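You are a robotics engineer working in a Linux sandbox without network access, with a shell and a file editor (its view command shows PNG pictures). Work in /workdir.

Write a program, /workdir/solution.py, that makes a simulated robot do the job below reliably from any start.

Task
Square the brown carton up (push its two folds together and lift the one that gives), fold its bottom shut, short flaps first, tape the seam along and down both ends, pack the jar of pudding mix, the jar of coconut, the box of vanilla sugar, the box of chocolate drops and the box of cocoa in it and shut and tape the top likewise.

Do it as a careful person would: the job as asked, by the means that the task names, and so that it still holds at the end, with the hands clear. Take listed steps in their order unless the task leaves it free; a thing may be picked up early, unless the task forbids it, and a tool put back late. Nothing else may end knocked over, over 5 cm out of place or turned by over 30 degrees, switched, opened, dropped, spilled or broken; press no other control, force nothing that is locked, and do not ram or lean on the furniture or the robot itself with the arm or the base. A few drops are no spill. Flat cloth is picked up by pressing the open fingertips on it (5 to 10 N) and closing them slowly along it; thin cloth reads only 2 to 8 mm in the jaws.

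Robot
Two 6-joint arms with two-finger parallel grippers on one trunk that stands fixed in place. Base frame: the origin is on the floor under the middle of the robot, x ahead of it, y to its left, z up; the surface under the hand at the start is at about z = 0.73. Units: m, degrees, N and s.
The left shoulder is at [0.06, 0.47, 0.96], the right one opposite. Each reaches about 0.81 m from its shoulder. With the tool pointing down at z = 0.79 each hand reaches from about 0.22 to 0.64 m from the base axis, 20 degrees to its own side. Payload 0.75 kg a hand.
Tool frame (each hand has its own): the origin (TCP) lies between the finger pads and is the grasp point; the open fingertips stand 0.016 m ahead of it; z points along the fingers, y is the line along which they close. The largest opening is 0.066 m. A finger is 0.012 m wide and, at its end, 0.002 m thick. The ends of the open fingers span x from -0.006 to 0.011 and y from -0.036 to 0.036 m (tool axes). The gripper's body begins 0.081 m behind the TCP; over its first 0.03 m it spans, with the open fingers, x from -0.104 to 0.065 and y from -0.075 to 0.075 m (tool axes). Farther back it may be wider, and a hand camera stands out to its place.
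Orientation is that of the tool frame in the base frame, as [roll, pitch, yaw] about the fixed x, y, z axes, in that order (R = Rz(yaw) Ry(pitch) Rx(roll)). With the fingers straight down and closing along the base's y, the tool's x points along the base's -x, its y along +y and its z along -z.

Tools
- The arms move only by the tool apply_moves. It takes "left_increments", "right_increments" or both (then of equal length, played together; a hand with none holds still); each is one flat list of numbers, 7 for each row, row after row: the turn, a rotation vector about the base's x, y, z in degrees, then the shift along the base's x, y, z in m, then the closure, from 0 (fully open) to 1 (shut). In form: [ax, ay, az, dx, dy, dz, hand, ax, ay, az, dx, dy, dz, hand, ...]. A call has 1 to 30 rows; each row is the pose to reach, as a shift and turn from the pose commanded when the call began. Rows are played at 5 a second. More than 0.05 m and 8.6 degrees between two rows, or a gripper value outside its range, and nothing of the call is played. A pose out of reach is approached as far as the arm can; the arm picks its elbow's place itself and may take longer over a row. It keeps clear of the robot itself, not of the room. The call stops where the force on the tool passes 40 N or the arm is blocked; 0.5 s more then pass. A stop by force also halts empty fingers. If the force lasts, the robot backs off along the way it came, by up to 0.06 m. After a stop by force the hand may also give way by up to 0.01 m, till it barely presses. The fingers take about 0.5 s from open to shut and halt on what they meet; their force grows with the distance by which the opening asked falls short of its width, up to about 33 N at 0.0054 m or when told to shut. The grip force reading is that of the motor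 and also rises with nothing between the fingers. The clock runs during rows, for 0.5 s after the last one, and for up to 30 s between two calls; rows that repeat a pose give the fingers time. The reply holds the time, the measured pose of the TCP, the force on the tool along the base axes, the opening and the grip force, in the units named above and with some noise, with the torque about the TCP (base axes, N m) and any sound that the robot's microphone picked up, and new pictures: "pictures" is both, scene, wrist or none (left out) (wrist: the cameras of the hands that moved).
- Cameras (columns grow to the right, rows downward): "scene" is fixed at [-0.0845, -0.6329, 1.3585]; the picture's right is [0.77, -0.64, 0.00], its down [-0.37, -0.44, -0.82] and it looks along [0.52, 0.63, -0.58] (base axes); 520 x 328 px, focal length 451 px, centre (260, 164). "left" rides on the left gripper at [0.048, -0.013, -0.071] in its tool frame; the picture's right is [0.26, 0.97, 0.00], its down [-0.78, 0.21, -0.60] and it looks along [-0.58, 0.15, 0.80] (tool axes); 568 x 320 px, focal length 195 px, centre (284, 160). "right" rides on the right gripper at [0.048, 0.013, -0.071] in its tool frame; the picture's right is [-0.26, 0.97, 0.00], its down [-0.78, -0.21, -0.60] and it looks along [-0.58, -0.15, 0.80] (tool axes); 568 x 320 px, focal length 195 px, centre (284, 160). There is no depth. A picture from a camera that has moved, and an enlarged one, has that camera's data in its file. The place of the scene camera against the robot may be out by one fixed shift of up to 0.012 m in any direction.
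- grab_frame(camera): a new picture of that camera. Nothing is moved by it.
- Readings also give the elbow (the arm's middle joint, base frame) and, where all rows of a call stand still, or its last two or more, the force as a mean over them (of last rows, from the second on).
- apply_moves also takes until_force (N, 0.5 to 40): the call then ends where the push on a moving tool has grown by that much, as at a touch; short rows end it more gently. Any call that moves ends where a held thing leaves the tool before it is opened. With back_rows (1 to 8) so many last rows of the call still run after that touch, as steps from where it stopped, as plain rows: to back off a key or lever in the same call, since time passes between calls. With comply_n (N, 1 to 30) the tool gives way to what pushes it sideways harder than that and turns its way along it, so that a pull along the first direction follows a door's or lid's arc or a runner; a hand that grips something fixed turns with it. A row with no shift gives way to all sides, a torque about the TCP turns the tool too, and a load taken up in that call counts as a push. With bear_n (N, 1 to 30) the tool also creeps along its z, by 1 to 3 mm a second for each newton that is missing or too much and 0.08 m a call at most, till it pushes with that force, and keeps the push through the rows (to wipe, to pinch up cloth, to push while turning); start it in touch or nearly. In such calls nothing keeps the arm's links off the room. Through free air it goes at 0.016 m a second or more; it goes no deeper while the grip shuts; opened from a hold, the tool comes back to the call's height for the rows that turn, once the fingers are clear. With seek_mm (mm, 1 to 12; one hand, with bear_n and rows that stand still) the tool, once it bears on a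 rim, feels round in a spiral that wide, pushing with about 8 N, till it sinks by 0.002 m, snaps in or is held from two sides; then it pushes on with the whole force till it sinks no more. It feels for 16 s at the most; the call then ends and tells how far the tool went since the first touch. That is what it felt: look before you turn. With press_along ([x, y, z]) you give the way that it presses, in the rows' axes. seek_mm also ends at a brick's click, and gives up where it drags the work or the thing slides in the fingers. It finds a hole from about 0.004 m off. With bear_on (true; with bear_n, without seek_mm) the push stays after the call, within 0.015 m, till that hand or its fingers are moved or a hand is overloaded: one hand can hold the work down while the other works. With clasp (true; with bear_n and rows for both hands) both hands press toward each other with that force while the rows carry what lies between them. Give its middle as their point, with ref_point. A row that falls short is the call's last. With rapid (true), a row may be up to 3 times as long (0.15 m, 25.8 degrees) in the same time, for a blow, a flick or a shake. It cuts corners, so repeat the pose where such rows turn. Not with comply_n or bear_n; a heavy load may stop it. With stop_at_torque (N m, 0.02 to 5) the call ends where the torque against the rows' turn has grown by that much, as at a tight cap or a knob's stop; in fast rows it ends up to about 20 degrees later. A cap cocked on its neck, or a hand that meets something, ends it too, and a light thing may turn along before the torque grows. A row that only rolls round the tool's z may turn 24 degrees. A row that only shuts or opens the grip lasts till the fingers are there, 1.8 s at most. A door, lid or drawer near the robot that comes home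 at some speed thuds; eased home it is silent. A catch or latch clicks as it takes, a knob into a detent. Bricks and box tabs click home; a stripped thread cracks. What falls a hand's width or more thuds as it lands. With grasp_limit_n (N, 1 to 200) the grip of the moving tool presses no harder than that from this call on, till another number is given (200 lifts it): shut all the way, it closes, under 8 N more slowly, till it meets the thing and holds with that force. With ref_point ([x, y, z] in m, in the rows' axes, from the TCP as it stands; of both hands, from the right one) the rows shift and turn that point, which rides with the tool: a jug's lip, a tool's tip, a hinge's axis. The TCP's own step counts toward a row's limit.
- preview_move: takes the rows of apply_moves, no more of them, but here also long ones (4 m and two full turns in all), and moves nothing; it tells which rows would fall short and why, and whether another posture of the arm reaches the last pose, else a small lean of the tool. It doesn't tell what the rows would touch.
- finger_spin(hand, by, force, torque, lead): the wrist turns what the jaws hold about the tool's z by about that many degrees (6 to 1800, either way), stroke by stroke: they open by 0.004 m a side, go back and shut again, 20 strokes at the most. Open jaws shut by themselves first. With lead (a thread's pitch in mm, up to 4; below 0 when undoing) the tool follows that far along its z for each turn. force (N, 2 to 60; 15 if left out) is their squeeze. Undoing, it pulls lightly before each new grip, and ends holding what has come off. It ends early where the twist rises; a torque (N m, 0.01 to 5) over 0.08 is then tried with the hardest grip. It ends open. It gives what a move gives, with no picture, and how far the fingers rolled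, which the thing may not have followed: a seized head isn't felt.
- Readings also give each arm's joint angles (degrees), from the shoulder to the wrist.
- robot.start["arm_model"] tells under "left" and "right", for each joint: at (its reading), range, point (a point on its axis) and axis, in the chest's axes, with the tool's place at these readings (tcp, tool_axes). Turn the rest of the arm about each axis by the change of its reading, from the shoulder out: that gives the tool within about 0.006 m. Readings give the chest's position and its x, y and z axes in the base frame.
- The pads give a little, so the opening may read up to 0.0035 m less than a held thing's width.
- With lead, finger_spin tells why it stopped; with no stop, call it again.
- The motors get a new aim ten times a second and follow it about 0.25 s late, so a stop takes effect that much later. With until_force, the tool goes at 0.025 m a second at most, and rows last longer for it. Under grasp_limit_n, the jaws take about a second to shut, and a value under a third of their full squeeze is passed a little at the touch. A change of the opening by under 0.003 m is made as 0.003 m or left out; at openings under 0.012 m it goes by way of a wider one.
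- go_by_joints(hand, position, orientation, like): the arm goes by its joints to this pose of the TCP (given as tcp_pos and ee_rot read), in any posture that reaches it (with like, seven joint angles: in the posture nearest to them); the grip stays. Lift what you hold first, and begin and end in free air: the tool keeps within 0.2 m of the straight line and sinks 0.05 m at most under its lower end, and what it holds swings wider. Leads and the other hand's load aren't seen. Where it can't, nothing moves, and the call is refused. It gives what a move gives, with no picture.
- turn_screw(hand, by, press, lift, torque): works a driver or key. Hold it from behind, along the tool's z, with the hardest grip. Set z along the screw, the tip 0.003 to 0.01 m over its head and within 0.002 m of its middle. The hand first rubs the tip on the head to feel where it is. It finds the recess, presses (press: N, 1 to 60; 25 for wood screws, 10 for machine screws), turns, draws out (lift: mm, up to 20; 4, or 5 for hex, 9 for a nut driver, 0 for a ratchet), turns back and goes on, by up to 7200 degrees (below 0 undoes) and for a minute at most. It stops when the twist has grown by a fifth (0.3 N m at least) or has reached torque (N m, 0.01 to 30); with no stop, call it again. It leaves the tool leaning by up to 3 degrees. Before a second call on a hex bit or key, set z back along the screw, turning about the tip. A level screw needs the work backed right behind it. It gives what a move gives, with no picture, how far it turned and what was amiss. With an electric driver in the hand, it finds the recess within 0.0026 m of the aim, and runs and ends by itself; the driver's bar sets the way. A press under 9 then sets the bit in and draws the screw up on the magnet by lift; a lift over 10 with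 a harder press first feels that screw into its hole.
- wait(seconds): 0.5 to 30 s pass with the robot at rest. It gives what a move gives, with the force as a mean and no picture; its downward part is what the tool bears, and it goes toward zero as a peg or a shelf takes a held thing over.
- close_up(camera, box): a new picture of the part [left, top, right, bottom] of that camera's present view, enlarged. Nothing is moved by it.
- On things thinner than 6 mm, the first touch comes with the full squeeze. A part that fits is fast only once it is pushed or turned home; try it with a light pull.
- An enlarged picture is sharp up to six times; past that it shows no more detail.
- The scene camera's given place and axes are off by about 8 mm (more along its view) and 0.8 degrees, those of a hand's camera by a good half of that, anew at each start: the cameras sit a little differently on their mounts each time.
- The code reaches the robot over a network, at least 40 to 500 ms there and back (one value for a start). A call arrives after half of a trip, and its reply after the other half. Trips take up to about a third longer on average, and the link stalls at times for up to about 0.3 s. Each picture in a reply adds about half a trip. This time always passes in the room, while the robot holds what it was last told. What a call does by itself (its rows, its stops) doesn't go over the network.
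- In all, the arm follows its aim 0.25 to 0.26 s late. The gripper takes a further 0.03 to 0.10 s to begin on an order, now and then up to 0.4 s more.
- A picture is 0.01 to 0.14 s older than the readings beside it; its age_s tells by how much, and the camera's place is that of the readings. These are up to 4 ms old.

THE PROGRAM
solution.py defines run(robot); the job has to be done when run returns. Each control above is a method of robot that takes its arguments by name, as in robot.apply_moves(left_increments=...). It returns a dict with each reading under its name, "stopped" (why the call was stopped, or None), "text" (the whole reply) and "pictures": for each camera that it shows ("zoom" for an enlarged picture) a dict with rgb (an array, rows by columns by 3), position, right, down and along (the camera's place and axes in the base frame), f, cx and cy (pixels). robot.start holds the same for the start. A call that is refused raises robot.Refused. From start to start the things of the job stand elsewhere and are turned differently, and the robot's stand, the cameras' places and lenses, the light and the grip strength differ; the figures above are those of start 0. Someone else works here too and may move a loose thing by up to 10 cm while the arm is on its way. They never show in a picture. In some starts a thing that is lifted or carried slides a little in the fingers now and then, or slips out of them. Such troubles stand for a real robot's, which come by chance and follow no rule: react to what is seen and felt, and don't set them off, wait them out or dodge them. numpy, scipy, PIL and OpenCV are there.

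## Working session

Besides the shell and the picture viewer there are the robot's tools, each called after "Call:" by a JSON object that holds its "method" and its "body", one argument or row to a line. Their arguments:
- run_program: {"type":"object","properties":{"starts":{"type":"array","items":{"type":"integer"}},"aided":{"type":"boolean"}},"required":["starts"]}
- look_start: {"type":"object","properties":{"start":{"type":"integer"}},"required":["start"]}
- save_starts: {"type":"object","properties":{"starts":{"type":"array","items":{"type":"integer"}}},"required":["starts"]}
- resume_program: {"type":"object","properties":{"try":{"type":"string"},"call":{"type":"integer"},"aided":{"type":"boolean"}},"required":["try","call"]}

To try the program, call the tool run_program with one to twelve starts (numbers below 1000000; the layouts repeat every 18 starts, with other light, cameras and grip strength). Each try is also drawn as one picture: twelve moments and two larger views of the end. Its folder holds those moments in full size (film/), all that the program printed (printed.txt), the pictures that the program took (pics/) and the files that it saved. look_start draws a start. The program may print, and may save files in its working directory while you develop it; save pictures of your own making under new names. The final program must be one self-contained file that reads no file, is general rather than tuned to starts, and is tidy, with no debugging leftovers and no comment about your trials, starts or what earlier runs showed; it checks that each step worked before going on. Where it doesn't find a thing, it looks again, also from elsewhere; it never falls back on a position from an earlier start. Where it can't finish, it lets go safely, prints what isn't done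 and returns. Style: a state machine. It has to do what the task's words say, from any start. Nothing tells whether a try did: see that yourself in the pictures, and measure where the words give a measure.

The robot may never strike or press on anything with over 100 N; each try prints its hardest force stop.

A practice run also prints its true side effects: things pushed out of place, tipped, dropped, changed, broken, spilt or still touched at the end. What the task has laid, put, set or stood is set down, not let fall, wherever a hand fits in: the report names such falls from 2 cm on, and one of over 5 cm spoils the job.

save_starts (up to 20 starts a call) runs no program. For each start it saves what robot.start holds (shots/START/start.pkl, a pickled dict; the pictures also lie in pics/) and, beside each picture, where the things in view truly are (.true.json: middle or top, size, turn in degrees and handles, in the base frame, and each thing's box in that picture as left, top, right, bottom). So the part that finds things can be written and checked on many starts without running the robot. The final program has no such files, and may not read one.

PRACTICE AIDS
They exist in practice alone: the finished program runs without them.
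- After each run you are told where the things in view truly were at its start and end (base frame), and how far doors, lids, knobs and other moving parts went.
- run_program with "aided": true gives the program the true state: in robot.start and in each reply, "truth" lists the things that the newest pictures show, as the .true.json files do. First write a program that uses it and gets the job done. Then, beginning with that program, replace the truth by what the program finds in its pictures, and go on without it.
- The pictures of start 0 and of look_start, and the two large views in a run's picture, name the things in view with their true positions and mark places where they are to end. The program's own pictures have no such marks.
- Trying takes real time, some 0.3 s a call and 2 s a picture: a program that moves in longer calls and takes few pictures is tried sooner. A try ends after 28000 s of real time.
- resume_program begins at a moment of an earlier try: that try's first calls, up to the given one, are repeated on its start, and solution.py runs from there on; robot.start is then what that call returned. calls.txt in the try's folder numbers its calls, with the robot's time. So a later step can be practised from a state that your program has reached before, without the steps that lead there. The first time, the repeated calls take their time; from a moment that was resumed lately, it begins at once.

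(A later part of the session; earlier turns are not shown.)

```bash
cd /workdir && ls && wc -l src/*.py *.py && cat src/a_geom.py
```

```text
__pycache__
base.py
build.py
calx.pkl
ck
col.py
d19.pkl
dev.py
fake.py
fit.py
hooks.py
kin.py
last.sh
lay.py
lg.sh
log1.pkl
mont.py
nav.py
off.py
old064.py
old065.py
out.sh
pics
pnp.pkl
rig.py
runs
shots
solution.py
src
st.py
start0
t1.py
t10.py
t11.py
t12.py
t13.py
t14.py
t15.py
t16.py
t17.py
t18.py
t19.py
t2.py
t20.py
t3.py
t4.py
t5.py
t6.py
t7.py
t8.py
t9.py
view
vis.py
zm.py
   261 src/a_geom.py
   252 src/b_rig.py
   465 src/c_vis.py
   451 src/d_job.py
     2 src/z_run.py
    80 base.py
     7 build.py
    45 col.py
    43 dev.py
    19 fake.py
    80 fit.py
    75 hooks.py
    65 kin.py
    24 lay.py
    15 mont.py
    48 nav.py
    13 off.py
    40 old064.py
    26 old065.py
   107 rig.py
  1559 solution.py
   193 st.py
    12 t1.py
    18 t10.py
    15 t11.py
    47 t12.py
    27 t13.py
    14 t14.py
    22 t15.py
    33 t16.py
     8 t17.py
     9 t18.py
    20 t19.py
    28 t2.py
    24 t20.py
    18 t3.py
    19 t4.py
    12 t5.py
    16 t6.py
    16 t7.py
     7 t8.py
    22 t9.py
    28 vis.py
     8 zm.py
  4293 total
"""Squares up a flat carton, shuts and tapes its bottom, packs it, and shuts and tapes its top.

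Lengths are in metres and angles in degrees. The job is a state machine (class Job): each state
looks, acts, checks what it did and names the next state.
"""
import itertools
from dataclasses import dataclass, field
from functools import cache, cached_property
from typing import NamedTuple

import cv2
import numpy as np
from scipy.ndimage import map_coordinates
from scipy.spatial.transform import Rotation

LEFT, RIGHT = HANDS = ('left', 'right')
OTHER = {LEFT: RIGHT, RIGHT: LEFT}
X, Y, Z = np.eye(3)
DOWN = np.diag([-1., 1, -1])
TABLE = 0.73


class Trouble(Exception):
    """A step did not go as planned."""


# ---------------------------------------------------------------- geometry

def sin(angle):
    return np.sin(np.radians(angle))


def cos(angle):
    return np.cos(np.radians(angle))


def wrap(angle, period=360):
    return (angle + period / 2) % period - period / 2


def norm(vector):
    return np.sqrt(np.dot(vector, vector))


def unit(vector):
    return np.asarray(vector, float) / norm(vector)


def heading(vector):
    return np.degrees(np.arctan2(vector[1], vector[0]))


def about(axis, angle):
    matrix, i, j = np.eye(3), (axis + 1) % 3, (axis + 2) % 3
    matrix[i, i] = matrix[j, j] = cos(angle)
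    matrix[j, i] = sin(angle)
    matrix[i, j] = -matrix[j, i]
    return matrix


def Rx(angle):
    return about(0, angle)


def Ry(angle):
    return about(1, angle)


def Rz(angle):
    return about(2, angle)


def turn(vector):
    return cv2.Rodrigues(np.radians(np.asarray(vector, float)))[0]


def turn_of(matrix):
    return np.degrees(Rotation.from_matrix(matrix).as_rotvec())


def frame(pointing, closing):
    """Tool axes from the way the fingers point and, roughly, the line along which they close."""
    z = unit(pointing)
    y = unit(closing - z * (closing @ z))
    return np.column_stack([np.cross(y, z), y, z])


def tool(azimuth, dip, roll=0):
    """Tool axes pointing along an azimuth, `dip` below level; unrolled, the camera is underneath."""
    return Rz(azimuth) @ Ry(dip - 90) @ DOWN @ Rz(roll)


def on_table(x, y):
    return np.array([x, y, TABLE])


CUBE = np.array(list(itertools.product((0., 1.), repeat=3)))


def slab(origin, a, b, c):
    return origin + CUBE @ np.array([a, b, c])


def block(low, high):
    return slab(np.array(low), *np.diag(np.subtract(high, low)))


def drum(x, y, radius, low, high):
    return np.array([[x + radius * cos(a), y + radius * sin(a), z]
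                     for a in range(0, 360, 20) for z in (low, high)])


class Box(NamedTuple):
    """An obstacle."""
    centre: np.ndarray
    axes: np.ndarray
    half: np.ndarray


def standing_box(x, y, yaw, half_length, half_width, height):
    return Box(on_table(x, y) + Z * height / 2, Rz(yaw), np.array([half_length, half_width, height / 2]))


def box_gap(balls, boxes):
    """Least distance between balls (rows of x, y, z, radius) and boxes."""
    centre, axes, half = (np.array(part) for part in zip(*boxes))
    out = np.abs((balls[None, :, :3] - centre[:, None]) @ axes) - half[:, None]
    return (np.linalg.norm(np.maximum(out, 0), axis=2) + np.minimum(out.max(2), 0) - balls[:, 3]).min()


def ball_gap(a, b):
    return (np.linalg.norm(a[:, None, :3] - b[None, :, :3], axis=2) - a[:, None, 3] - b[None, :, 3]).min()


def moved(balls, p, R):
    return np.c_[p + balls[:, :3] @ R.T, balls[:, 3]]


# ---------------------------------------------------------------- the arms' kinematics and shape

SHOULDER = {LEFT: np.array([0.06, 0.47, 0.96]), RIGHT: np.array([0.06, -0.47, 0.96])}
MIRROR = {LEFT: -1, RIGHT: 1}
UPPER_ARM, CRANK, FOREARM, HAND = 0.305941, 11.3099, 0.3, 0.1997
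RANGE = np.array([[-175, 175], [-104, 70], [22, 178], [-175, 175], [-105, 126], [-175, 175]], float)
FLANGE = np.array([[0., 0, 1], [0, 1, 0], [-1, 0, 0]])
OPEN = 0.066
FINGERTIP = np.array([0.0025, 0, 0.016])


class Links(NamedTuple):
    p: np.ndarray
    R: np.ndarray
    elbow: np.ndarray
    wrist: np.ndarray
    axes: np.ndarray


def links(hand, q):
    side = MIRROR[hand]
    base = Rz(side * q[0])
    elbow = SHOULDER[hand] + base @ Ry(q[1] + CRANK)[:, 2] * UPPER_ARM
    forearm = base @ Ry(q[1] + q[2] - 90)
    wrist = elbow + forearm[:, 0] * FOREARM
    rolled = forearm @ Rx(side * q[3])
    last = rolled @ Ry(q[4]) @ Rx(side * q[5])
    axes = np.array([side * Z, base[:, 1], base[:, 1], side * forearm[:, 0], rolled[:, 1], side * last[:, 0]])
    return Links(wrist + last[:, 0] * HAND, last @ FLANGE, elbow, wrist, axes)


def jacobian(hand, arm):
    """Shift (m) and turn (rad) of the tool for each radian of each joint."""
    levers = arm.p - np.array([SHOULDER[hand]] * 2 + [arm.elbow] + [arm.wrist] * 3)
    return np.vstack([np.cross(arm.axes, levers).T, arm.axes.T])


def joints_for(hand, p, R, near=None):
    """Joint angles for a tool pose, nearest to `near` if that is given; None if out of reach."""
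    side, wrist = MIRROR[hand], p - R[:, 2] * HAND - SHOULDER[hand]
    span = norm(wrist)
    if not 0.1 < span < UPPER_ARM + FOREARM - 1e-4:
        return None
    at_shoulder = np.degrees(np.arccos((UPPER_ARM ** 2 + span ** 2 - FOREARM ** 2) / (2 * UPPER_ARM * span)))
    at_elbow = np.degrees(np.arccos((UPPER_ARM ** 2 + FOREARM ** 2 - span ** 2) / (2 * UPPER_ARM * FOREARM)))
    q2, q3 = heading([wrist[2], norm(wrist[:2])]) - at_shoulder - CRANK, 180 - at_elbow + CRANK
    rest = (Rz(heading(wrist)) @ Ry(q2 + q3 - 90)).T @ R @ FLANGE.T
    q4, q6 = heading([-rest[2, 0], rest[1, 0]]), heading([rest[0, 2], rest[0, 1]])
    q5 = np.degrees(np.arccos(np.clip(rest[0, 0], -1, 1)))
    q = np.array([side * heading(wrist), q2, q3, side * q4, q5, side * q6])
    if near is None:
        return q
    both = [q, q * [1, 1, 1, 1, -1, 1] + [0, 0, 0, 180, 0, 180]]
    for each in both:
        each[3::2] = near[3::2] + wrap(each[3::2] - near[3::2])
    return min(both, key=lambda each: np.abs(each - near).sum())


def follow(hand, p, R, last):
    """Joint angles for the next pose of a path; the forearm's roll is damped at a straight wrist."""
    q = joints_for(hand, p, R, last)
    if q is None or (abs(q[3] - last[3]) < 12 and abs(q[4]) > 3):
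        return q
    q, damping = last.copy(), np.diag([0, 0, 0, 0.12, 0, 0])
    for _ in range(6):
        arm = links(hand, q)
        slopes = jacobian(hand, arm) * np.repeat([np.radians(1000), 1], 3)[:, None]
        wanted = np.r_[(p - arm.p) * 1000, turn_of(R @ arm.R.T), damping @ (last - q)]
        q = q + np.linalg.lstsq(np.vstack([slopes, damping]), wanted, rcond=None)[0]
    return q


def margin(q):
    """Degrees left to the nearest end of a joint's useful range."""
    return -99. if q is None else min((q - RANGE[:, 0]).min(), (RANGE[:, 1] - q).min())


def easy(q):
    """Whether a posture is a plain one, in front of the robot."""
    return margin(q) > 8 and -20 < q[0] < 100 and q[1] > -30 and q[2] < 150 and abs(q[3]) < 100 and q[4] > 15


@cache
def hand_balls(width_mm):
    """The gripper as balls in its tool frame."""
    balls = []
    for z in np.arange(0.012, -0.08, -0.008):
        thick = min(0.002 + (0.016 - z) * 0.4, 0.036)
        balls += [[0.003, side * (width_mm / 1000 + thick) / 2, z, max(thick / 2, 0.005)] for side in (-1, 1)]
    balls += [[x, y, -0.096, 0.017] for x in (-0.012, 0.012) for y in np.linspace(-0.06, 0.06, 7)]
    balls += [[x, y, z, 0.02] for y in (-0.008, 0.008)
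              for x, z in ((-0.05, -0.115), (-0.068, -0.105), (-0.087, -0.105), (-0.08, -0.125))]
    balls += [[x, y, z, 0.018] for y in (-0.013, 0.013) for x, z in ((0.05, -0.078), (0.04, -0.098))]
    return np.array(balls + [[0, 0, z, 0.04] for z in (-0.13, -0.16, -0.2)])


def arm_balls(hand, q, width):
    arm, along = links(hand, q), np.linspace(0, 1, 8)[1:, None]
    bones = np.vstack([arm.wrist + (arm.elbow - arm.wrist) * along,
                       arm.elbow + (SHOULDER[hand] - arm.elbow) * along[:-2]])
    return np.vstack([moved(hand_balls(round(width * 1000)), arm.p, arm.R), np.c_[bones, np.full(12, 0.04)]])


class Goal(NamedTuple):
    """Where a hand is to go; what is None stays as it is. `push` is the force it is to exert."""
    p: np.ndarray = None
    R: np.ndarray = None
    width: float = None
    push: np.ndarray = None


def tips(point, R, width=0., push=None):
    """The goal that puts the middle between the fingertips at a point."""
    return Goal(point - R @ FINGERTIP, R, width, push)


def finger(point, R, width=OPEN, push=None):
    """The goal that puts the tip of the finger on the tool's -y side at a point."""
    return tips(point + R[:, 1] * width / 2, R, width, push)


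def shifted(goal, shift):
    return goal._replace(p=goal.p + shift)
```

```bash
cd /workdir && cat src/b_rig.py
```

```text
# ---------------------------------------------------------------- moving the arms

FRICTION = np.array([0.2, 0.9, 0.5, 0.33, 0.38, 0.3])   # how far a joint trails its aim
SAG = np.array([0, 1.2, 0.2, 0, 0.1, 0])                # how far it gives under the arm's weight
GIVE = np.array([0.25, 0.2, 0.2, 0.75, 0.5, 5.5])       # and for each N m of load
FURNITURE = [Box(np.array([0.5, 0, TABLE - 0.25]), np.eye(3), np.array([1, 2, 0.245])),
             Box(np.array([0, 0, 0.6]), np.eye(3), np.array([0.155, 1, 0.23]))]


class Arm:
    """One arm's plan in true joint angles, and the aim that brings its soft joints there."""

    def __init__(self, hand, reading):
        self.hand = hand
        self.zero = np.zeros(6)       # true joint angles less the read ones
        self.width = OPEN
        self.load = np.zeros((0, 4))  # what it carries, as balls in the tool frame
        self.lever = np.zeros(3)      # where it pushes, in the tool frame
        self.adopt(reading)

    def read_joints(self, reading):
        return np.delete(reading[self.hand + '_joint angles'], 2)

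    def read_pose(self, reading):
        return (np.array(reading[self.hand + '_tcp_pos']),
                Rotation.from_euler('xyz', reading[self.hand + '_ee_rot'], degrees=True).as_matrix())

    def adopt(self, reading):
        """Plan on from where the arm stands."""
        self.sent = self.read_pose(reading)
        self.q = self.read_joints(reading) + self.zero
        self.p, self.R = links(self.hand, self.q)[:2]
        self.way, self.bias, self.push = np.zeros(6), -SAG, np.zeros(3)

    def rezero(self, zero):
        self.q, self.zero = self.q + zero - self.zero, zero
        self.p, self.R = links(self.hand, self.q)[:2]

    def row(self, q):
        """The pose to command, and the closure, for the arm to come to q and exert its push."""
        self.way = np.clip(self.way + (q - self.q) / 0.15, -1, 1)
        self.q, arm = q, links(self.hand, q)
        torque = np.r_[self.push, np.cross(arm.R @ self.lever, self.push)] @ jacobian(self.hand, arm)
        aim = links(self.hand, q - self.zero + self.way * FRICTION + self.bias + GIVE * torque)
        return aim.p, aim.R, float(np.clip(1 - self.width / OPEN, 0, 1))

    def balls(self, q, width=None):
        body = arm_balls(self.hand, q, self.width if width is None else width)
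        return np.vstack([body, moved(self.load, *links(self.hand, q)[:2])]) if len(self.load) else body


class Rig:
    """Both arms, and what they have to keep clear of."""

    def __init__(self, robot):
        self.robot = robot
        self.reading = dict(robot.start)
        self.arm = {hand: Arm(hand, robot.start) for hand in HANDS}
        self.obstacles = {}
        self.heard = ''

    def call(self, control, **arguments):
        try:
            reply = getattr(self.robot, control)(**arguments)
        except self.robot.Refused as refusal:
            raise Trouble(f'{control} was refused: {refusal}')
        self.reading.update(reply)
        self.heard += ' '.join(line for line in reply['text'].split('\n') if line.startswith('heard'))
        return reply

    def wait(self, seconds):
        self.call('wait', seconds=seconds)

    def joints(self, hand):
        return self.arm[hand].read_joints(self.reading) + self.arm[hand].zero

    def pose(self, hand):
        """Where the tool truly is."""
        arm = self.arm[hand]
        p, R = arm.read_pose(self.reading)
        read, true = links(hand, arm.read_joints(self.reading)), links(hand, self.joints(hand))
        return true.p + p - read.p, true.R @ read.R.T @ R

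    def tip(self, hand):
        p, R = self.pose(hand)
        return p + R @ FINGERTIP

    def opening(self, hand):
        return self.reading[hand + '_opening']

    def send(self, rows, **options):
        """Plays rows (hand -> list of pose and closure), cutting up those that are too long."""
        short, at = {hand: [] for hand in rows}, {hand: self.arm[hand].sent for hand in rows}
        for row in zip(*rows.values()):
            steps = {hand: (p - at[hand][0], turn_of(R @ at[hand][1].T), closure)
                     for hand, (p, R, closure) in zip(rows, row)}
            count = int(max(max(norm(shift) / 0.048, norm(spin) / 8.3) for shift, spin, _ in steps.values())) + 1
            for hand, (shift, spin, closure) in steps.items():
                short[hand] += [(at[hand][0] + shift * k / count, turn(spin * k / count) @ at[hand][1], closure)
                                for k in range(1, count + 1)]
                at[hand] = short[hand][-1][:2]
        for first in range(0, max(map(len, short.values())), 30):
            increments = {}
            for hand, path in short.items():
                arm, part = self.arm[hand], path[first:first + 30]
                increments[hand + '_increments'] = [float(value) for p, R, closure in part for value in
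                                                    (*turn_of(R @ arm.sent[1].T), *(p - arm.sent[0]), closure)]
                arm.sent = part[-1][:2]
            reply = self.call('apply_moves', **increments, pictures='none', **options)
            if reply['stopped'] or 'as far as the arm can' in reply['text']:
                for hand in rows:
                    self.arm[hand].adopt(reply)
                raise Trouble(reply['stopped'] or 'a pose was out of reach')

    def go(self, *keys, step=0.025, spin=5, rows=1, settle=0, **options):
        """Straight lines through keys (hand -> Goal), at `step` and `spin` a row at most."""
        path = {hand: [] for hand in HANDS if any(hand in key for key in keys)}
        before = {hand: dict(vars(self.arm[hand])) for hand in path}
        for key in keys:
            legs, count = {}, rows
            for hand in path:
                arm = self.arm[hand]
                goal = key.get(hand, Goal(push=arm.push))
                p, R = arm.p if goal.p is None else goal.p, arm.R if goal.R is None else goal.R
                push = np.zeros(3) if goal.push is None else goal.push
                legs[hand] = arm.p, p - arm.p, arm.R, turn_of(R @ arm.R.T), arm.push, push - arm.push
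                arm.p, arm.R, arm.width = p, R, arm.width if goal.width is None else goal.width
                count = max(count, int(np.ceil(max(norm(legs[hand][1]) / step, norm(legs[hand][3]) / spin))))
            for part, (hand, leg) in itertools.product(np.arange(1, count + 1) / count, legs.items()):
                arm, (p, shift, R, roll, push, more) = self.arm[hand], leg
                q = follow(hand, p + shift * part, turn(roll * part) @ R, arm.q)
                if margin(q) < min(0, margin(arm.q) - 0.01):
                    for each in path:
                        vars(self.arm[each]).update(before[each])
                    raise Trouble(f'the {hand} arm cannot follow its path')
                arm.push = push + more * part
                path[hand].append(arm.row(q))
        self.send(path, **options)
        for _ in range(settle):
            self.settle(*path)

    def settle(self, *hands):
        """Takes up what the joints have fallen short by; for hands that touch nothing."""
        for hand in hands:
            arm = self.arm[hand]
            short = np.clip(arm.q - self.joints(hand), -2, 2)
            arm.bias = arm.bias + short * 0.6
            arm.way = np.clip(arm.way + np.where(np.abs(short) > 0.15, np.sign(short), 0), -1, 1)
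        self.send({hand: [self.arm[hand].row(self.arm[hand].q)] for hand in hands})

    def by(self, hand, shift, width=None):
        return {hand: Goal(self.arm[hand].p + shift, width=width)}

    def grip(self, hand, width, **options):
        self.go({hand: Goal(width=width, push=self.arm[hand].push)}, rows=3, **options)
        return self.opening(hand)

    def anchor(self, hand):
        """After a stop the motors keep an offset; a move by joints clears it."""
        arm = self.arm[hand]
        q = arm.q - arm.zero
        aim = links(hand, q)
        self.call('go_by_joints', hand=hand, position=aim.p.tolist(), like=np.insert(q, 2, 0).tolist(),
                  orientation=Rotation.from_matrix(aim.R).as_euler('xyz', degrees=True).tolist())
        arm.adopt(self.reading)
        arm.sent = aim.p, aim.R

    def room(self, hand, q, other=None, width=None, ignore=()):
        """How near the arm at q comes to an obstacle or to the balls of the other arm."""
        balls = self.arm[hand].balls(q, width)
        gap = box_gap(balls, FURNITURE + [box for name, box in self.obstacles.items() if name not in ignore])
        return gap if other is None else min(gap, ball_gap(balls[::2], other[::2]) - 0.01)

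    def route(self, hand, goal, other):
        """A free way in joint space to the joint angles `goal`, with two bends at most."""
        start, dice = self.arm[hand].q, np.random.default_rng(0)
        ends = [(links(hand, q).p, self.room(hand, q, other) - 0.003) for q in (start, goal)]

        def free(a, b):
            count = int(np.abs((b - a) / [4, 4, 4, 8, 8, 10]).max()) + 1
            for part in (dice.permutation(count) + 0.5) / count:
                q = a + (b - a) * part
                at = links(hand, q).p
                if self.room(hand, q, other) < min(0.03, *(gap + 0.2 * norm(at - p) for p, gap in ends)):
                    return False
            return True

        ways = [[start, goal]]
        for i in range(500):
            bend = dice.normal(size=6) * [15, 15, 20, 20, 20, 20] * (0.3 + i / 300) - [0, 12, 0, 0, 0, 0]
            parts = [dice.uniform(0.1, 0.9)] if i % 2 else [0.1, 0.9]
            via = [start + (goal - start) * part + bend for part in parts]
            if all(margin(q) > 5 and q[4] > 10 for q in via):
                ways.append([start, *via, goal])
        for way in sorted(ways, key=lambda way: np.abs(np.diff(way, axis=0) * [2, 2, 2, 1, 1, 1]).max(1).sum()):
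            if all(free(a, b) for a, b in zip(way, way[1:])):
                return self.paced(hand, way)
        raise Trouble(f'the {hand} arm finds no free way')

    def paced(self, hand, way):
        """The joint angles of each row along a way."""
        path, pace = [], 0.7 if len(self.arm[hand].load) else 1
        for a, b in zip(way, way[1:]):
            poses = [links(hand, a + (b - a) * part) for part in np.linspace(0, 1, 6)]
            most = max(max(norm(m.p - n.p) / 0.04, norm(turn_of(m.R @ n.R.T)) / 7.8) for m, n in zip(poses, poses[1:]))
            count = int(max(5 * most, np.abs(b - a).max() / 13) / pace) + 1
            path += [a + (b - a) * k / count for k in range(1, count + 1)]
        return path

    def travel(self, goals, settle=0):
        """Takes hands (hand -> Goal) through free air, both at once where that is safe."""
        ends = {hand: joints_for(hand, goal.p, goal.R) for hand, goal in goals.items()}
        for hand, goal in goals.items():
            if margin(ends[hand]) < 0:
                raise Trouble(f'the {hand} arm cannot reach its goal')
            arm = self.arm[hand]
            arm.width, arm.bias, arm.push = arm.width if goal.width is None else goal.width, -SAG, np.zeros(3)
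        at = {hand: self.arm[hand].balls(self.arm[hand].q) for hand in HANDS}
        order = sorted(goals, key=lambda hand: -ball_gap(self.arm[hand].balls(ends[hand]), at[OTHER[hand]]))
        paths = {}
        for hand in order:
            paths[hand] = self.route(hand, ends[hand], at[OTHER[hand]])
            at[hand] = self.arm[hand].balls(ends[hand])
        if len(order) == 2:
            first, second = order
            for lag in range(0, len(paths[first]) + 4, 4):
                late = [self.arm[second].q] * lag + paths[second]
                pairs = zip(paths[first][1::2], (late + late[-1:] * len(paths[first]))[1::2])
                if all(ball_gap(self.arm[first].balls(a)[::2], self.arm[second].balls(b)[::2]) > 0.05 for a, b in pairs):
                    break
            paths[second] = late
        count = max(map(len, paths.values()))
        rows = {hand: [self.arm[hand].row(q) for q in (path + path[-1:] * count)[:count]] for hand, path in paths.items()}
        for hand in goals:
            self.arm[hand].p, self.arm[hand].R = links(hand, ends[hand])[:2]
        self.send(rows)
        for hand in goals:
            if np.abs(self.joints(hand) - ends[hand]).max() > 8:
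                self.arm[hand].adopt(self.reading)
                raise Trouble(f'the {hand} arm ended in another posture')
        for _ in range(settle):
            self.settle(*goals)

    def rate(self, hand, goals, ignore=(), other=None):
        """The least room (m) along a path of goals, and its least margin (degrees) to the joints' ends."""
        q, room, spare = None, np.inf, np.inf
        for goal in goals:
            last, q = q, joints_for(hand, goal.p, goal.R, q)
            if margin(q) < 0 or (last is not None and np.abs(q - last)[3] > 70):
                return -1., -99.
            room, spare = min(room, self.room(hand, q, other, goal.width, ignore)), min(spare, margin(q))
        return room, spare
```

```bash
cd /workdir && cat src/c_vis.py
```

```text
# ---------------------------------------------------------------- seeing

LENS = {LEFT: np.array([0.048, -0.013, -0.071]), RIGHT: np.array([0.048, 0.013, -0.071])}
LENS_AXES = {LEFT: np.array([[.2567, .9665, 0], [-.7748, .206, -.5977], [-.5778, .153, .8017]]),
             RIGHT: np.array([[-.2567, .9665, 0], [-.7748, -.206, -.5977], [-.5778, -.153, .8017]])}
WRIST_FOCAL, WRIST_PICTURE = 195., (568, 320)
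# How far joint zeros, a camera's place and its turn may be out.
HAND_SPREAD = np.array([1, 0.5, 0.5, 2.5, 2, 2] + [0.004] * 3 + [0.45] * 3)
SCENE_SPREAD = np.array([0.012] * 3 + [0.8] * 3)
# The outlines of the fingers, shut and open, in the left hand's picture.
FINGER_OUTLINES = [([(290, 113), (190, 140), (110, 115), (20, 230), (20, 330), (290, 330)],
                    [(234, 95), (130, 92), (0, 85), (-50, 230), (-50, 330), (145, 330)]),
                   ([(284, 113), (385, 175), (440, 175), (540, 230), (540, 330), (284, 330)],
                    [(335, 128), (480, 185), (540, 200), (620, 230), (620, 330), (350, 330)])]
STAND_EDGE = np.array([[0.135, y, 0.8, 0.03] for y in np.arange(-0.7, 0.7, 0.04)])
HUES = {'brown': (30, 70), 'yellow': (66, 105), 'red': (-30, 27), 'green': (125, 200), 'warm': (-30, 75)}
CELL = 0.004


def soft(value, low, high, width):
    return np.clip(np.minimum(value - low, high - value) / width + 0.5, 0, 1)


def sample(image, at):
    return map_coordinates(image, [at[..., 1], at[..., 0]], order=1, mode='nearest')


def finger_mask(hand, opening):
    mask = np.zeros(WRIST_PICTURE[::-1], np.uint8)
    for shut, wide in FINGER_OUTLINES:
        outline = np.array(shut) + np.subtract(wide, shut) * opening / OPEN
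        if hand == RIGHT:
            outline[:, 0] = WRIST_PICTURE[0] - outline[:, 0]
        cv2.fillPoly(mask, [outline.astype(np.int32)], 1)
    return cv2.dilate(mask, np.ones((7, 7), np.uint8))


def lens_pose(hand, q, errors):
    """Place and axes of a hand's camera, from the read joint angles and the hand's errors."""
    arm = links(hand, q + errors[:6])
    return arm.p + arm.R @ (LENS[hand] + errors[6:9]), LENS_AXES[hand] @ (arm.R @ turn(errors[9:])).T


def project(points, pose, focal=WRIST_FOCAL, centre=np.divide(WRIST_PICTURE, 2)):
    local = (points - pose[0]) @ pose[1].T
    return local[..., :2] / np.maximum(local[..., 2:], 1e-3) * focal + centre - 0.5, local[..., 2]


def gaze(hand, target, azimuth, dip, distance, roll=0):
    """The goal from which a hand's camera sees the target just over its open fingertips."""
    ray = tool(azimuth, dip, roll)
    R = ray @ Ry(22)
    return Goal(target - ray[:, 2] * distance - R @ LENS[hand], R, OPEN)


class View:
    """A picture, with the robot's own parts masked out."""
    weight, spacing, inset = 1, 6, 0.5

    def __init__(self, camera, picture, rig, errors):
        self.camera, self.rgb = camera, picture['rgb']
        self.focal, self.centre = picture['f'], np.array([picture['cx'], picture['cy']])
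        self.given = np.array(picture['position']), np.array([picture[k] for k in ('right', 'down', 'along')])
        self.blind = np.zeros(self.rgb.shape[:2], np.uint8)
        self.scores = {}
        balls = [STAND_EDGE] + [rig.arm[hand].balls(rig.joints(hand)) for hand in HANDS if hand != camera]
        if camera in HANDS:
            self.q, self.opening = rig.arm[camera].read_joints(rig.reading), rig.opening(camera)
            self.blind = finger_mask(camera, self.opening)
            balls.append(moved(rig.arm[camera].load, *rig.pose(camera)))
        self.pose = self.corrected(errors)
        balls = np.vstack(balls)
        for at, depth, radius in zip(*self.project(balls[:, :3]), balls[:, 3]):
            if depth > 0.03 and np.abs(at).max() < 2000:
                cv2.circle(self.blind, at.astype(int).tolist(), int(1.3 * radius * self.focal / depth) + 3, 1, -1)

    def corrected(self, errors):
        p, axes = self.given
        if self.camera not in HANDS:
            return p + errors[:3], turn(errors[3:]) @ axes
        read, true = lens_pose(self.camera, self.q, np.zeros(12)), lens_pose(self.camera, self.q, errors)
        return true[0] + p - read[0], axes @ np.linalg.solve(read[1], true[1])

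    def project(self, points, pose=None):
        return project(points, pose or self.pose, self.focal, self.centre)

    @cached_property
    def colours(self):
        """Hue, strength of colour and brightness of each pixel, freed of the light's cast."""
        light = cv2.GaussianBlur(self.rgb.astype(np.float32), (0, 0), 0.7) + 4
        ratios, bright = -np.diff(np.log(light), axis=2), light.max(2)
        grey = (np.abs(ratios).max(2) < 0.2) & (bright > 70) & (bright < 245) & (self.blind == 0)
        if grey.sum() > 500:
            ratios -= np.median(ratios[grey], axis=0)
        hue = wrap(np.degrees(np.arctan2(ratios[..., 1], ratios[..., 0])) - 80) + 80
        return hue, np.hypot(ratios[..., 0], ratios[..., 1]), bright

    def score(self, colour):
        """How much each pixel is of that colour, from 0 to 1."""
        if colour not in self.scores:
            hue, strength, bright = self.colours
            if colour == 'bare':
                rough = cv2.morphologyEx(np.log(bright), cv2.MORPH_GRADIENT, np.ones((3, 3), np.uint8))
                plain = np.maximum(soft(strength, -1, 0.25, 0.1), soft(hue, 35, 72, 6) * soft(strength, 0, 0.9, 0.1))
                self.scores[colour] = plain * soft(rough, -1, 0.3, 0.1) * (bright > 45)
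            else:
                self.scores[colour] = soft(hue, *HUES[colour], 10) * soft(strength, 0.26, 9, 0.14)
        return self.scores[colour]


class FingerView(View):
    """A hand's open fingertips, dark against the mean of many pictures, seen in its tool frame."""
    weight, spacing, inset = 3, 3, 0

    def __init__(self, views):
        self.camera, self.focal, self.centre = views[0].camera, views[0].focal, views[0].centre
        grey = np.mean([view.rgb.mean(2) for view in views], axis=0)
        dark, light = np.percentile(grey[100:200, 150:420], 20), np.median(grey[90:170, 250:320])
        self.dark = np.clip((light - grey) / (light - dark) * 1.6 - 0.4, 0, 1)
        self.blind = np.ones_like(views[0].blind)
        self.blind[70:200, 150:420] = 0
        inner = np.mean([view.opening for view in views]) / 2 + 0.0005
        sections = (0.016, 0.005, 0.0003), (-0.024, 0.0129, 0.0185)
        self.parts = [np.array([[0.0031 + x, side * (inner + y), z] for z, half, thick in sections
                                for x in (-half, half) for y in (0, thick)]) for side in (-1, 1)]

    def corrected(self, errors):
        return LENS[self.camera] + errors[6:9], LENS_AXES[self.camera] @ turn(errors[9:]).T

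    def score(self, colour):
        return self.dark


class Edges(NamedTuple):
    """Points of a model's outline, each between two of its corners, and where a picture shows them."""
    first: np.ndarray
    second: np.ndarray
    share: np.ndarray
    outward: np.ndarray
    found: np.ndarray
    sought: int

    def misses(self, view, pose, corners):
        points = corners[self.first] * (1 - self.share) + corners[self.second] * self.share
        return ((view.project(points, pose)[0] - self.found) * self.outward).sum(1)


def find_edges(view, pose, parts, colour, reach):
    """Seeks the outline of convex parts in a picture, up to `reach` pixels to either side."""
    size, corners = np.array(view.blind.shape[::-1]), np.vstack(parts)
    pixels, depth = view.project(corners, pose)
    covered, rows, begin = np.zeros_like(view.blind), [np.zeros((0, 5))], 0
    for part in parts:
        own = np.arange(begin, begin + len(part))
        begin += len(part)
        if depth[own].min() < 0.02:
            continue
        hull = own[cv2.convexHull(pixels[own].astype(np.float32), returnPoints=False).ravel()]
        cv2.fillConvexPoly(covered, np.round(pixels[hull] * 16).astype(np.int32), 1, shift=4)
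        for a, b in zip(hull, np.roll(hull, -1)):
            side = pixels[b] - pixels[a]
            count = int(min(norm(side), 600) / view.spacing + 0.8)
            if count:
                outward = unit([side[1], -side[0]])
                outward *= np.sign(outward @ (pixels[a] - pixels[own].mean(0)))
                rows.append(np.c_[np.tile([a, b, *outward], (count, 1)), (np.arange(count) + 0.5) / count])
    rows = np.vstack(rows)
    a, b, outward, share = rows[:, 0].astype(int), rows[:, 1].astype(int), rows[:, 2:4], rows[:, 4:]
    at = view.project(corners[a] * (1 - share) + corners[b] * share, pose)[0]
    keep = (((at > 2) & (at < size - 3)).all(1) & (sample(view.blind, at) == 0)
            & (sample(covered, at + outward * 2) == 0) & (sample(covered, at + outward * 5) == 0))
    a, b, outward, share, at = a[keep], b[keep], outward[keep], share[keep], at[keep]
    offsets = np.arange(-reach - 4, reach + 4.1)
    lines = at[:, None] + outward[:, None] * offsets[:, None]
    sums = np.cumsum(sample(view.score(colour), lines), axis=1)
    drop = (sums[:, 3:-5] - sums[:, :-8] - sums[:, 7:-1] + sums[:, 4:-4]) / 3
    hidden = (sample(view.blind, lines) > 0) | ((lines < 1) | (lines > size - 2)).any(2)
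    drop[hidden[:, 4:-4] | hidden[:, 1:-7] | hidden[:, 7:-1]] = 0
    best = np.argmax(drop * (1 - 0.3 * (offsets[4:-4] / reach) ** 2), axis=1)
    keep, offset = drop[np.arange(len(best)), best] > 0.4, offsets[4:-4][best]
    lines = at[:, None] + outward[:, None] * (offset[:, None] + np.arange(-2.5, 2.6))[..., None]
    slope = np.maximum(-np.diff(sample(view.score(colour), lines), axis=1), 0) + 1e-6
    found = at + outward * (offset + slope @ np.arange(-2, 2.1) / slope.sum(1) + view.inset)[:, None]
    return Edges(a[keep], b[keep], share[keep], outward[keep], found[keep], len(at))


class Fit(NamedTuple):
    x: np.ndarray
    quality: float     # the share of the visible outline that the pictures bear out
    doubt: np.ndarray  # the standard error of each number


def fit(views, model, x, spread, colour, reaches):
    """Fits the numbers x, known to within `spread`; model(x) gives parts and camera pose for each view."""
    x, spread = np.array(x, float), np.array(spread, float)
    guess, quality, normal = x.copy(), 0., np.eye(len(x))
    for reach in reaches:
        edges = [find_edges(view, pose, parts, colour, reach) for view, (parts, pose) in zip(views, model(x))]

        def misses(x):
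            return np.concatenate([edge.misses(view, pose, np.vstack(parts))
                                   for view, edge, (parts, pose) in zip(views, edges, model(x))])

        miss = misses(x)
        if len(miss) < 8:
            return Fit(x, 0., spread)
        slopes = np.array([(misses(x + nudge) - miss) * 100 for nudge in np.diag(spread) / 100]).T
        trust = np.concatenate([np.full(len(edge.first), view.weight) for view, edge in zip(views, edges)])
        change, scale = np.zeros(len(x)), max(0.8, reach / 6)
        for _ in range(6):
            weights = trust / (scale ** 2 + (miss + slopes @ change) ** 2) / 9
            normal = slopes.T @ (slopes * weights[:, None]) + np.eye(len(x))
            change = np.linalg.solve(normal, -slopes.T @ (weights * miss) - (x - guess) / spread)
        x = x + change * spread
        quality = (np.abs(miss + slopes @ change) < 1.8).sum() / sum(edge.sought for edge in edges)
    return Fit(x, quality, np.sqrt(np.diag(np.linalg.inv(normal))) * spread)


def placed(parts, x, y, yaw):
    return [on_table(x, y) + part @ Rz(yaw).T for part in parts]


def fit_shape(views, shape, x, spread, colour, reaches):
    """Fits x, y, yaw and whatever else shape() takes."""
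    def model(x):
        parts = placed(shape(*x[3:]), *x[:3])
        return [(parts, view.pose) for view in views]
    return fit(views, model, x, spread, colour, reaches)


class Chart:
    """How much of a colour the views show, on average, in each cell of a level plane."""

    def __init__(self, views, colour, height, area):
        self.corner = np.array([area[0], area[2]])
        self.xy = np.stack(np.meshgrid(np.arange(*area[:2], CELL), np.arange(*area[2:], CELL)), axis=2)
        points = np.dstack([self.xy, np.full(self.xy.shape[:2], TABLE + height)])
        total, self.seen = 0, 0
        for view in views:
            pixels, depth = view.project(points)
            pixels = np.clip(pixels, -9, 2000).astype(np.float32)
            weight = cv2.remap(1 - view.blind, pixels, None, cv2.INTER_NEAREST) * (depth > 0.03) / (np.abs(depth) + 0.2)
            total = total + weight * cv2.remap(view.score(colour).astype(np.float32), pixels, None, cv2.INTER_LINEAR)
            self.seen = self.seen + weight
        self.share = (total / np.maximum(self.seen, 1e-6)).astype(np.float32)

    def matches(self, parts, yaws, count=1):
        """The places (x, y, yaw, contrast) where the parts' footprint stands out best from its rim."""
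        half = int(np.linalg.norm(np.vstack(parts)[:, :2], axis=1).max() / CELL) + 5
        contrast = []
        for yaw in yaws:
            inside = np.zeros((len(parts), 2 * half + 1, 2 * half + 1), np.uint8)
            for mask, part in zip(inside, placed(parts, 0, 0, yaw)):
                outline = cv2.convexHull(np.round((part[:, :2] / CELL + half) * 16).astype(np.int32))
                cv2.fillConvexPoly(mask, outline, 1, shift=4)
            rim = cv2.dilate(inside.max(0), np.ones((7, 7), np.uint8)) - inside.max(0)
            kernel = np.mean([mask / mask.sum() for mask in inside], axis=0) - 0.6 * rim / rim.sum()
            contrast.append(cv2.filter2D(self.share, -1, kernel, borderType=cv2.BORDER_CONSTANT))
        best, which, places = np.max(contrast, axis=0), np.argmax(contrast, axis=0), []
        for _ in range(count):
            cell = np.unravel_index(best.argmax(), best.shape)
            places.append(np.array([*self.xy[cell], yaws[which[cell]], best[cell]]))
            best[np.linalg.norm(self.xy - self.xy[cell], axis=2) < 0.04] = -1
        return places

    def around(self, x, y, radius):
        return self.share[np.linalg.norm(self.xy - [x, y], axis=2) < radius]


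class Sight:
    """The cameras, and the errors of their mounts and of the arms' joint zeros."""

    def __init__(self, rig):
        self.rig = rig
        self.errors = {LEFT: np.zeros(12), RIGHT: np.zeros(12), 'scene': np.zeros(6)}

    def look(self, *cameras):
        return [View(camera, self.rig.call('grab_frame', camera=camera)['pictures'][camera], self.rig,
                     self.errors[camera]) for camera in cameras]

    def telling_goals(self, hand, outline, count):
        """Goals whose pictures of an outline on the table together tell most about a hand's errors."""
        dice, mask, middle, options = np.random.default_rng(1), finger_mask(hand, OPEN), outline.mean(0), []
        spread = np.r_[HAND_SPREAD, 0.01, 0.01, 1]

        def picture(q, x):
            points = middle + (outline - middle) @ Rz(x[14]).T + [x[12], x[13], 0]
            return project(points, lens_pose(hand, q, x[:12]))[0]

        for _ in range(3000):
            goal = gaze(hand, middle + np.r_[dice.uniform(-0.07, 0.07, 2), 0],
                        heading(middle - SHOULDER[hand]) + dice.uniform(-60, 60), dice.uniform(25, 80),
                        dice.uniform(0.2, 0.42), dice.uniform(-110, 110))
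            q = joints_for(hand, goal.p, goal.R)
            if not easy(q) or self.rig.room(hand, q) < 0.03:
                continue
            pixels = picture(q, np.zeros(15))
            seen = ((pixels > 4) & (pixels < np.subtract(WRIST_PICTURE, 4))).all(1) & (sample(mask, pixels) == 0)
            if seen.mean() > 0.55:
                slopes = np.array([(picture(q, nudge) - pixels)[seen].ravel() * 50 for nudge in np.diag(spread) / 100])
                options.append((slopes @ slopes.T, q, goal))
            if len(options) == 120:
                break
        known, chosen = np.eye(15), []
        for _ in range(min(count, len(options))):
            chosen.append(options.pop(np.argmax([np.linalg.slogdet(known + gain)[1] for gain, _, _ in options])))
            known += chosen[-1][0]
        start = self.rig.arm[hand].q
        tour = min(itertools.permutations(chosen), key=lambda tour: np.abs(
            np.diff([start] + [q for _, q, _ in tour], axis=0)).max(1, initial=0).sum())
        return [goal for _, _, goal in tour]

    def calibrate(self, views, parts, place):
        """Finds the errors together with the place (x, y, yaw) of a known brown shape."""
        fingers = [FingerView([view for view in views if view.camera == hand]) for hand in HANDS]

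        def errors(x):
            return {LEFT: x[3:15], RIGHT: x[15:27], 'scene': x[27:]}

        def model(x):
            shape = placed(parts, *x[:3])
            return [(getattr(view, 'parts', shape), view.corrected(errors(x)[view.camera])) for view in views + fingers]

        found = fit(views + fingers, model, np.r_[place[:3], np.zeros(30)],
                    np.r_[0.04, 0.04, 6, HAND_SPREAD, HAND_SPREAD, SCENE_SPREAD], 'brown', [30, 20, 14, 9, 6, 4, 3])
        if found.quality < 0.6:
            raise Trouble('the pictures of the carton do not agree')
        self.errors = errors(found.x)
        for hand in HANDS:
            self.rig.arm[hand].rezero(self.errors[hand][:6])
        for view in views:
            view.pose = view.corrected(self.errors[view.camera])
        return found.x[:3]


# ---------------------------------------------------------------- the things

CARD, FLAP, LENGTH, WIDTH = 0.0035, 0.075, 0.22, 0.15


def lying_carton(opened=2.):
    """The carton on its front wall, opened by an angle: x runs along its folds, y to the left."""
    rising, facing = Z * sin(opened) - Y * cos(opened), Y * sin(opened) + Z * cos(opened)
    corner = Z * CARD - Y * LENGTH / 2 - X * 0.1255
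    walls = [(corner, Y * LENGTH, -Z, 0), (corner + rising * WIDTH, Y * LENGTH, Z, 0),
             (corner + Y * LENGTH, rising * WIDTH, facing, CARD), (corner, rising * WIDTH, -facing, CARD)]
    return [slab(origin + X * inset, X * (0.251 - 2 * inset), across, outward * CARD)
            for origin, across, outward, inset in walls]


@dataclass
class Thing:
    """Something on the table, found by the colour of the parts that mark it."""
    name: str
    colour: str
    size: tuple
    marks: list
    level: float
    yaws: range
    place: np.ndarray = None

    def box(self):
        return standing_box(*self.place, self.size[0] / 2, self.size[1] / 2, self.size[2])

    def candidates(self, views, area, count=1):
        """Fitted places, the likeliest first."""
        fits = []
        for *place, contrast in Chart(views, self.colour, self.level, area).matches(self.marks, self.yaws, count):
            found = fit_shape(views, lambda: self.marks, place, [0.01, 0.01, 10], self.colour, [8, 5, 3])
            fits.append(found._replace(quality=(found.quality + contrast) / 2))
        return sorted(fits, key=lambda found: -found.quality)


def jar(name):
    return Thing(name, 'yellow', (0.054, 0.054, 0.066), [drum(0, 0, 0.027, 0.057, 0.066)], 0.062, range(1))


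def packet(name, colour, length, width, height):
    shape = block([-length / 2, -width / 2, 0], [length / 2, width / 2, height])
    return Thing(name, colour, (length, width, height), [shape], height * 0.8, range(0, 180, 10))


def goods():
    """In the order of packing: the low row, then the tall one."""
    return [packet('box of chocolate drops', 'red', 0.08, 0.045, 0.038),
            packet('box of vanilla sugar', 'yellow', 0.07, 0.04, 0.036),
            jar('first jar'), packet('box of cocoa', 'green', 0.052, 0.045, 0.062), jar('second jar')]


def tape_gun():
    """Lying on its side; x runs from the handle to the head."""
    handle = block([-0.1535, -0.0286, 0.015], [-0.025, -0.0066, 0.043])
    return Thing('tape gun', 'warm', (0.31, 0.13, 0.055), [handle, drum(0.033, 0.01, 0.053, 0.005, 0.053)],
                 0.04, range(-180, 180, 6))


def around(place, radius):
    return place[0] - radius, place[0] + radius, place[1] - radius, place[1] + radius


def standing_carton(wall_top, shear=0., short_a=0., short_b=0., long_a=0., long_b=0.):
    """The carton on one end, x along its seam; flaps 'a' are at +x and +y, 'b' opposite."""
    along, across = X * (LENGTH / 2 + CARD), (Y + X * np.radians(shear)) * (WIDTH / 2 + CARD)
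    parts = [slab(-along - across, 2 * along, 2 * across, Z * wall_top)]
    for out, half, hinge, height, angle in ((X, across, along, -CARD, short_a), (-X, across, -along, -CARD, short_b),
                                            (Y, along, across, 0, long_a), (-Y, along, -across, 0, long_b)):
        half = half - unit(half) * (CARD + 0.002)
        parts.append(slab(hinge - out * CARD - half + Z * (wall_top + height), 2 * half,
                          (Z * cos(angle) - out * sin(angle)) * FLAP, (out * cos(angle) + Z * sin(angle)) * CARD))
    return parts


class Carton:
    """What is known of the carton: how it rests, and the numbers of its shape and place."""
    HINGE = {'bottom up': 0.176, 'upright': 0.103}

    def __init__(self, rest, numbers):
        self.rest, self.numbers = rest, np.array(numbers, float)

    @property
    def origin(self):
        return on_table(*self.numbers[:2])

    @property
    def yaw(self):
        return self.numbers[2]

    @property
    def axes(self):
        return Rz(self.yaw)

    @property
    def hinge(self):
        """The height of the upper long flaps' creases."""
        return self.HINGE[self.rest]

    def at(self, x, y, z):
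        return self.origin + self.axes @ [x, y, z]

    def shape(self, *numbers):
        return lying_carton(*numbers) if self.rest == 'lying' else standing_carton(self.hinge, *numbers)

    def corners(self):
        return np.vstack(self.shape(*self.numbers[3:]))

    def box(self):
        low, high = self.corners().min(0), self.corners().max(0)
        return Box(self.at(*(low + high) / 2), self.axes, (high - low) / 2)

    def measure(self, views, spread):
        """Fits the numbers to pictures, searching more widely if the carton is not where it was."""
        spread = np.r_[0.015, 0.015, 5, spread]
        found = fit_shape(views, self.shape, self.numbers, spread, 'brown', [20, 12, 7, 4, 3])
        if found.quality < 0.7:
            level = min(self.box().half[2], 0.08)
            places = Chart(views, 'brown', level, around(self.numbers, 0.36)).matches(
                [self.corners()], self.yaw + np.arange(-60, 61, 6), 3)
            for *place, _ in places:
                again = fit_shape(views, self.shape, np.r_[place, self.numbers[3:]], spread * 2, 'brown',
                                  [30, 20, 12, 7, 4, 3])
                found = max(found, again, key=lambda each: each.quality)
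        good = found.quality > 0.55 and max(found.doubt[:2]) < 0.003
        if good:
            self.numbers = found.x
        return good
```

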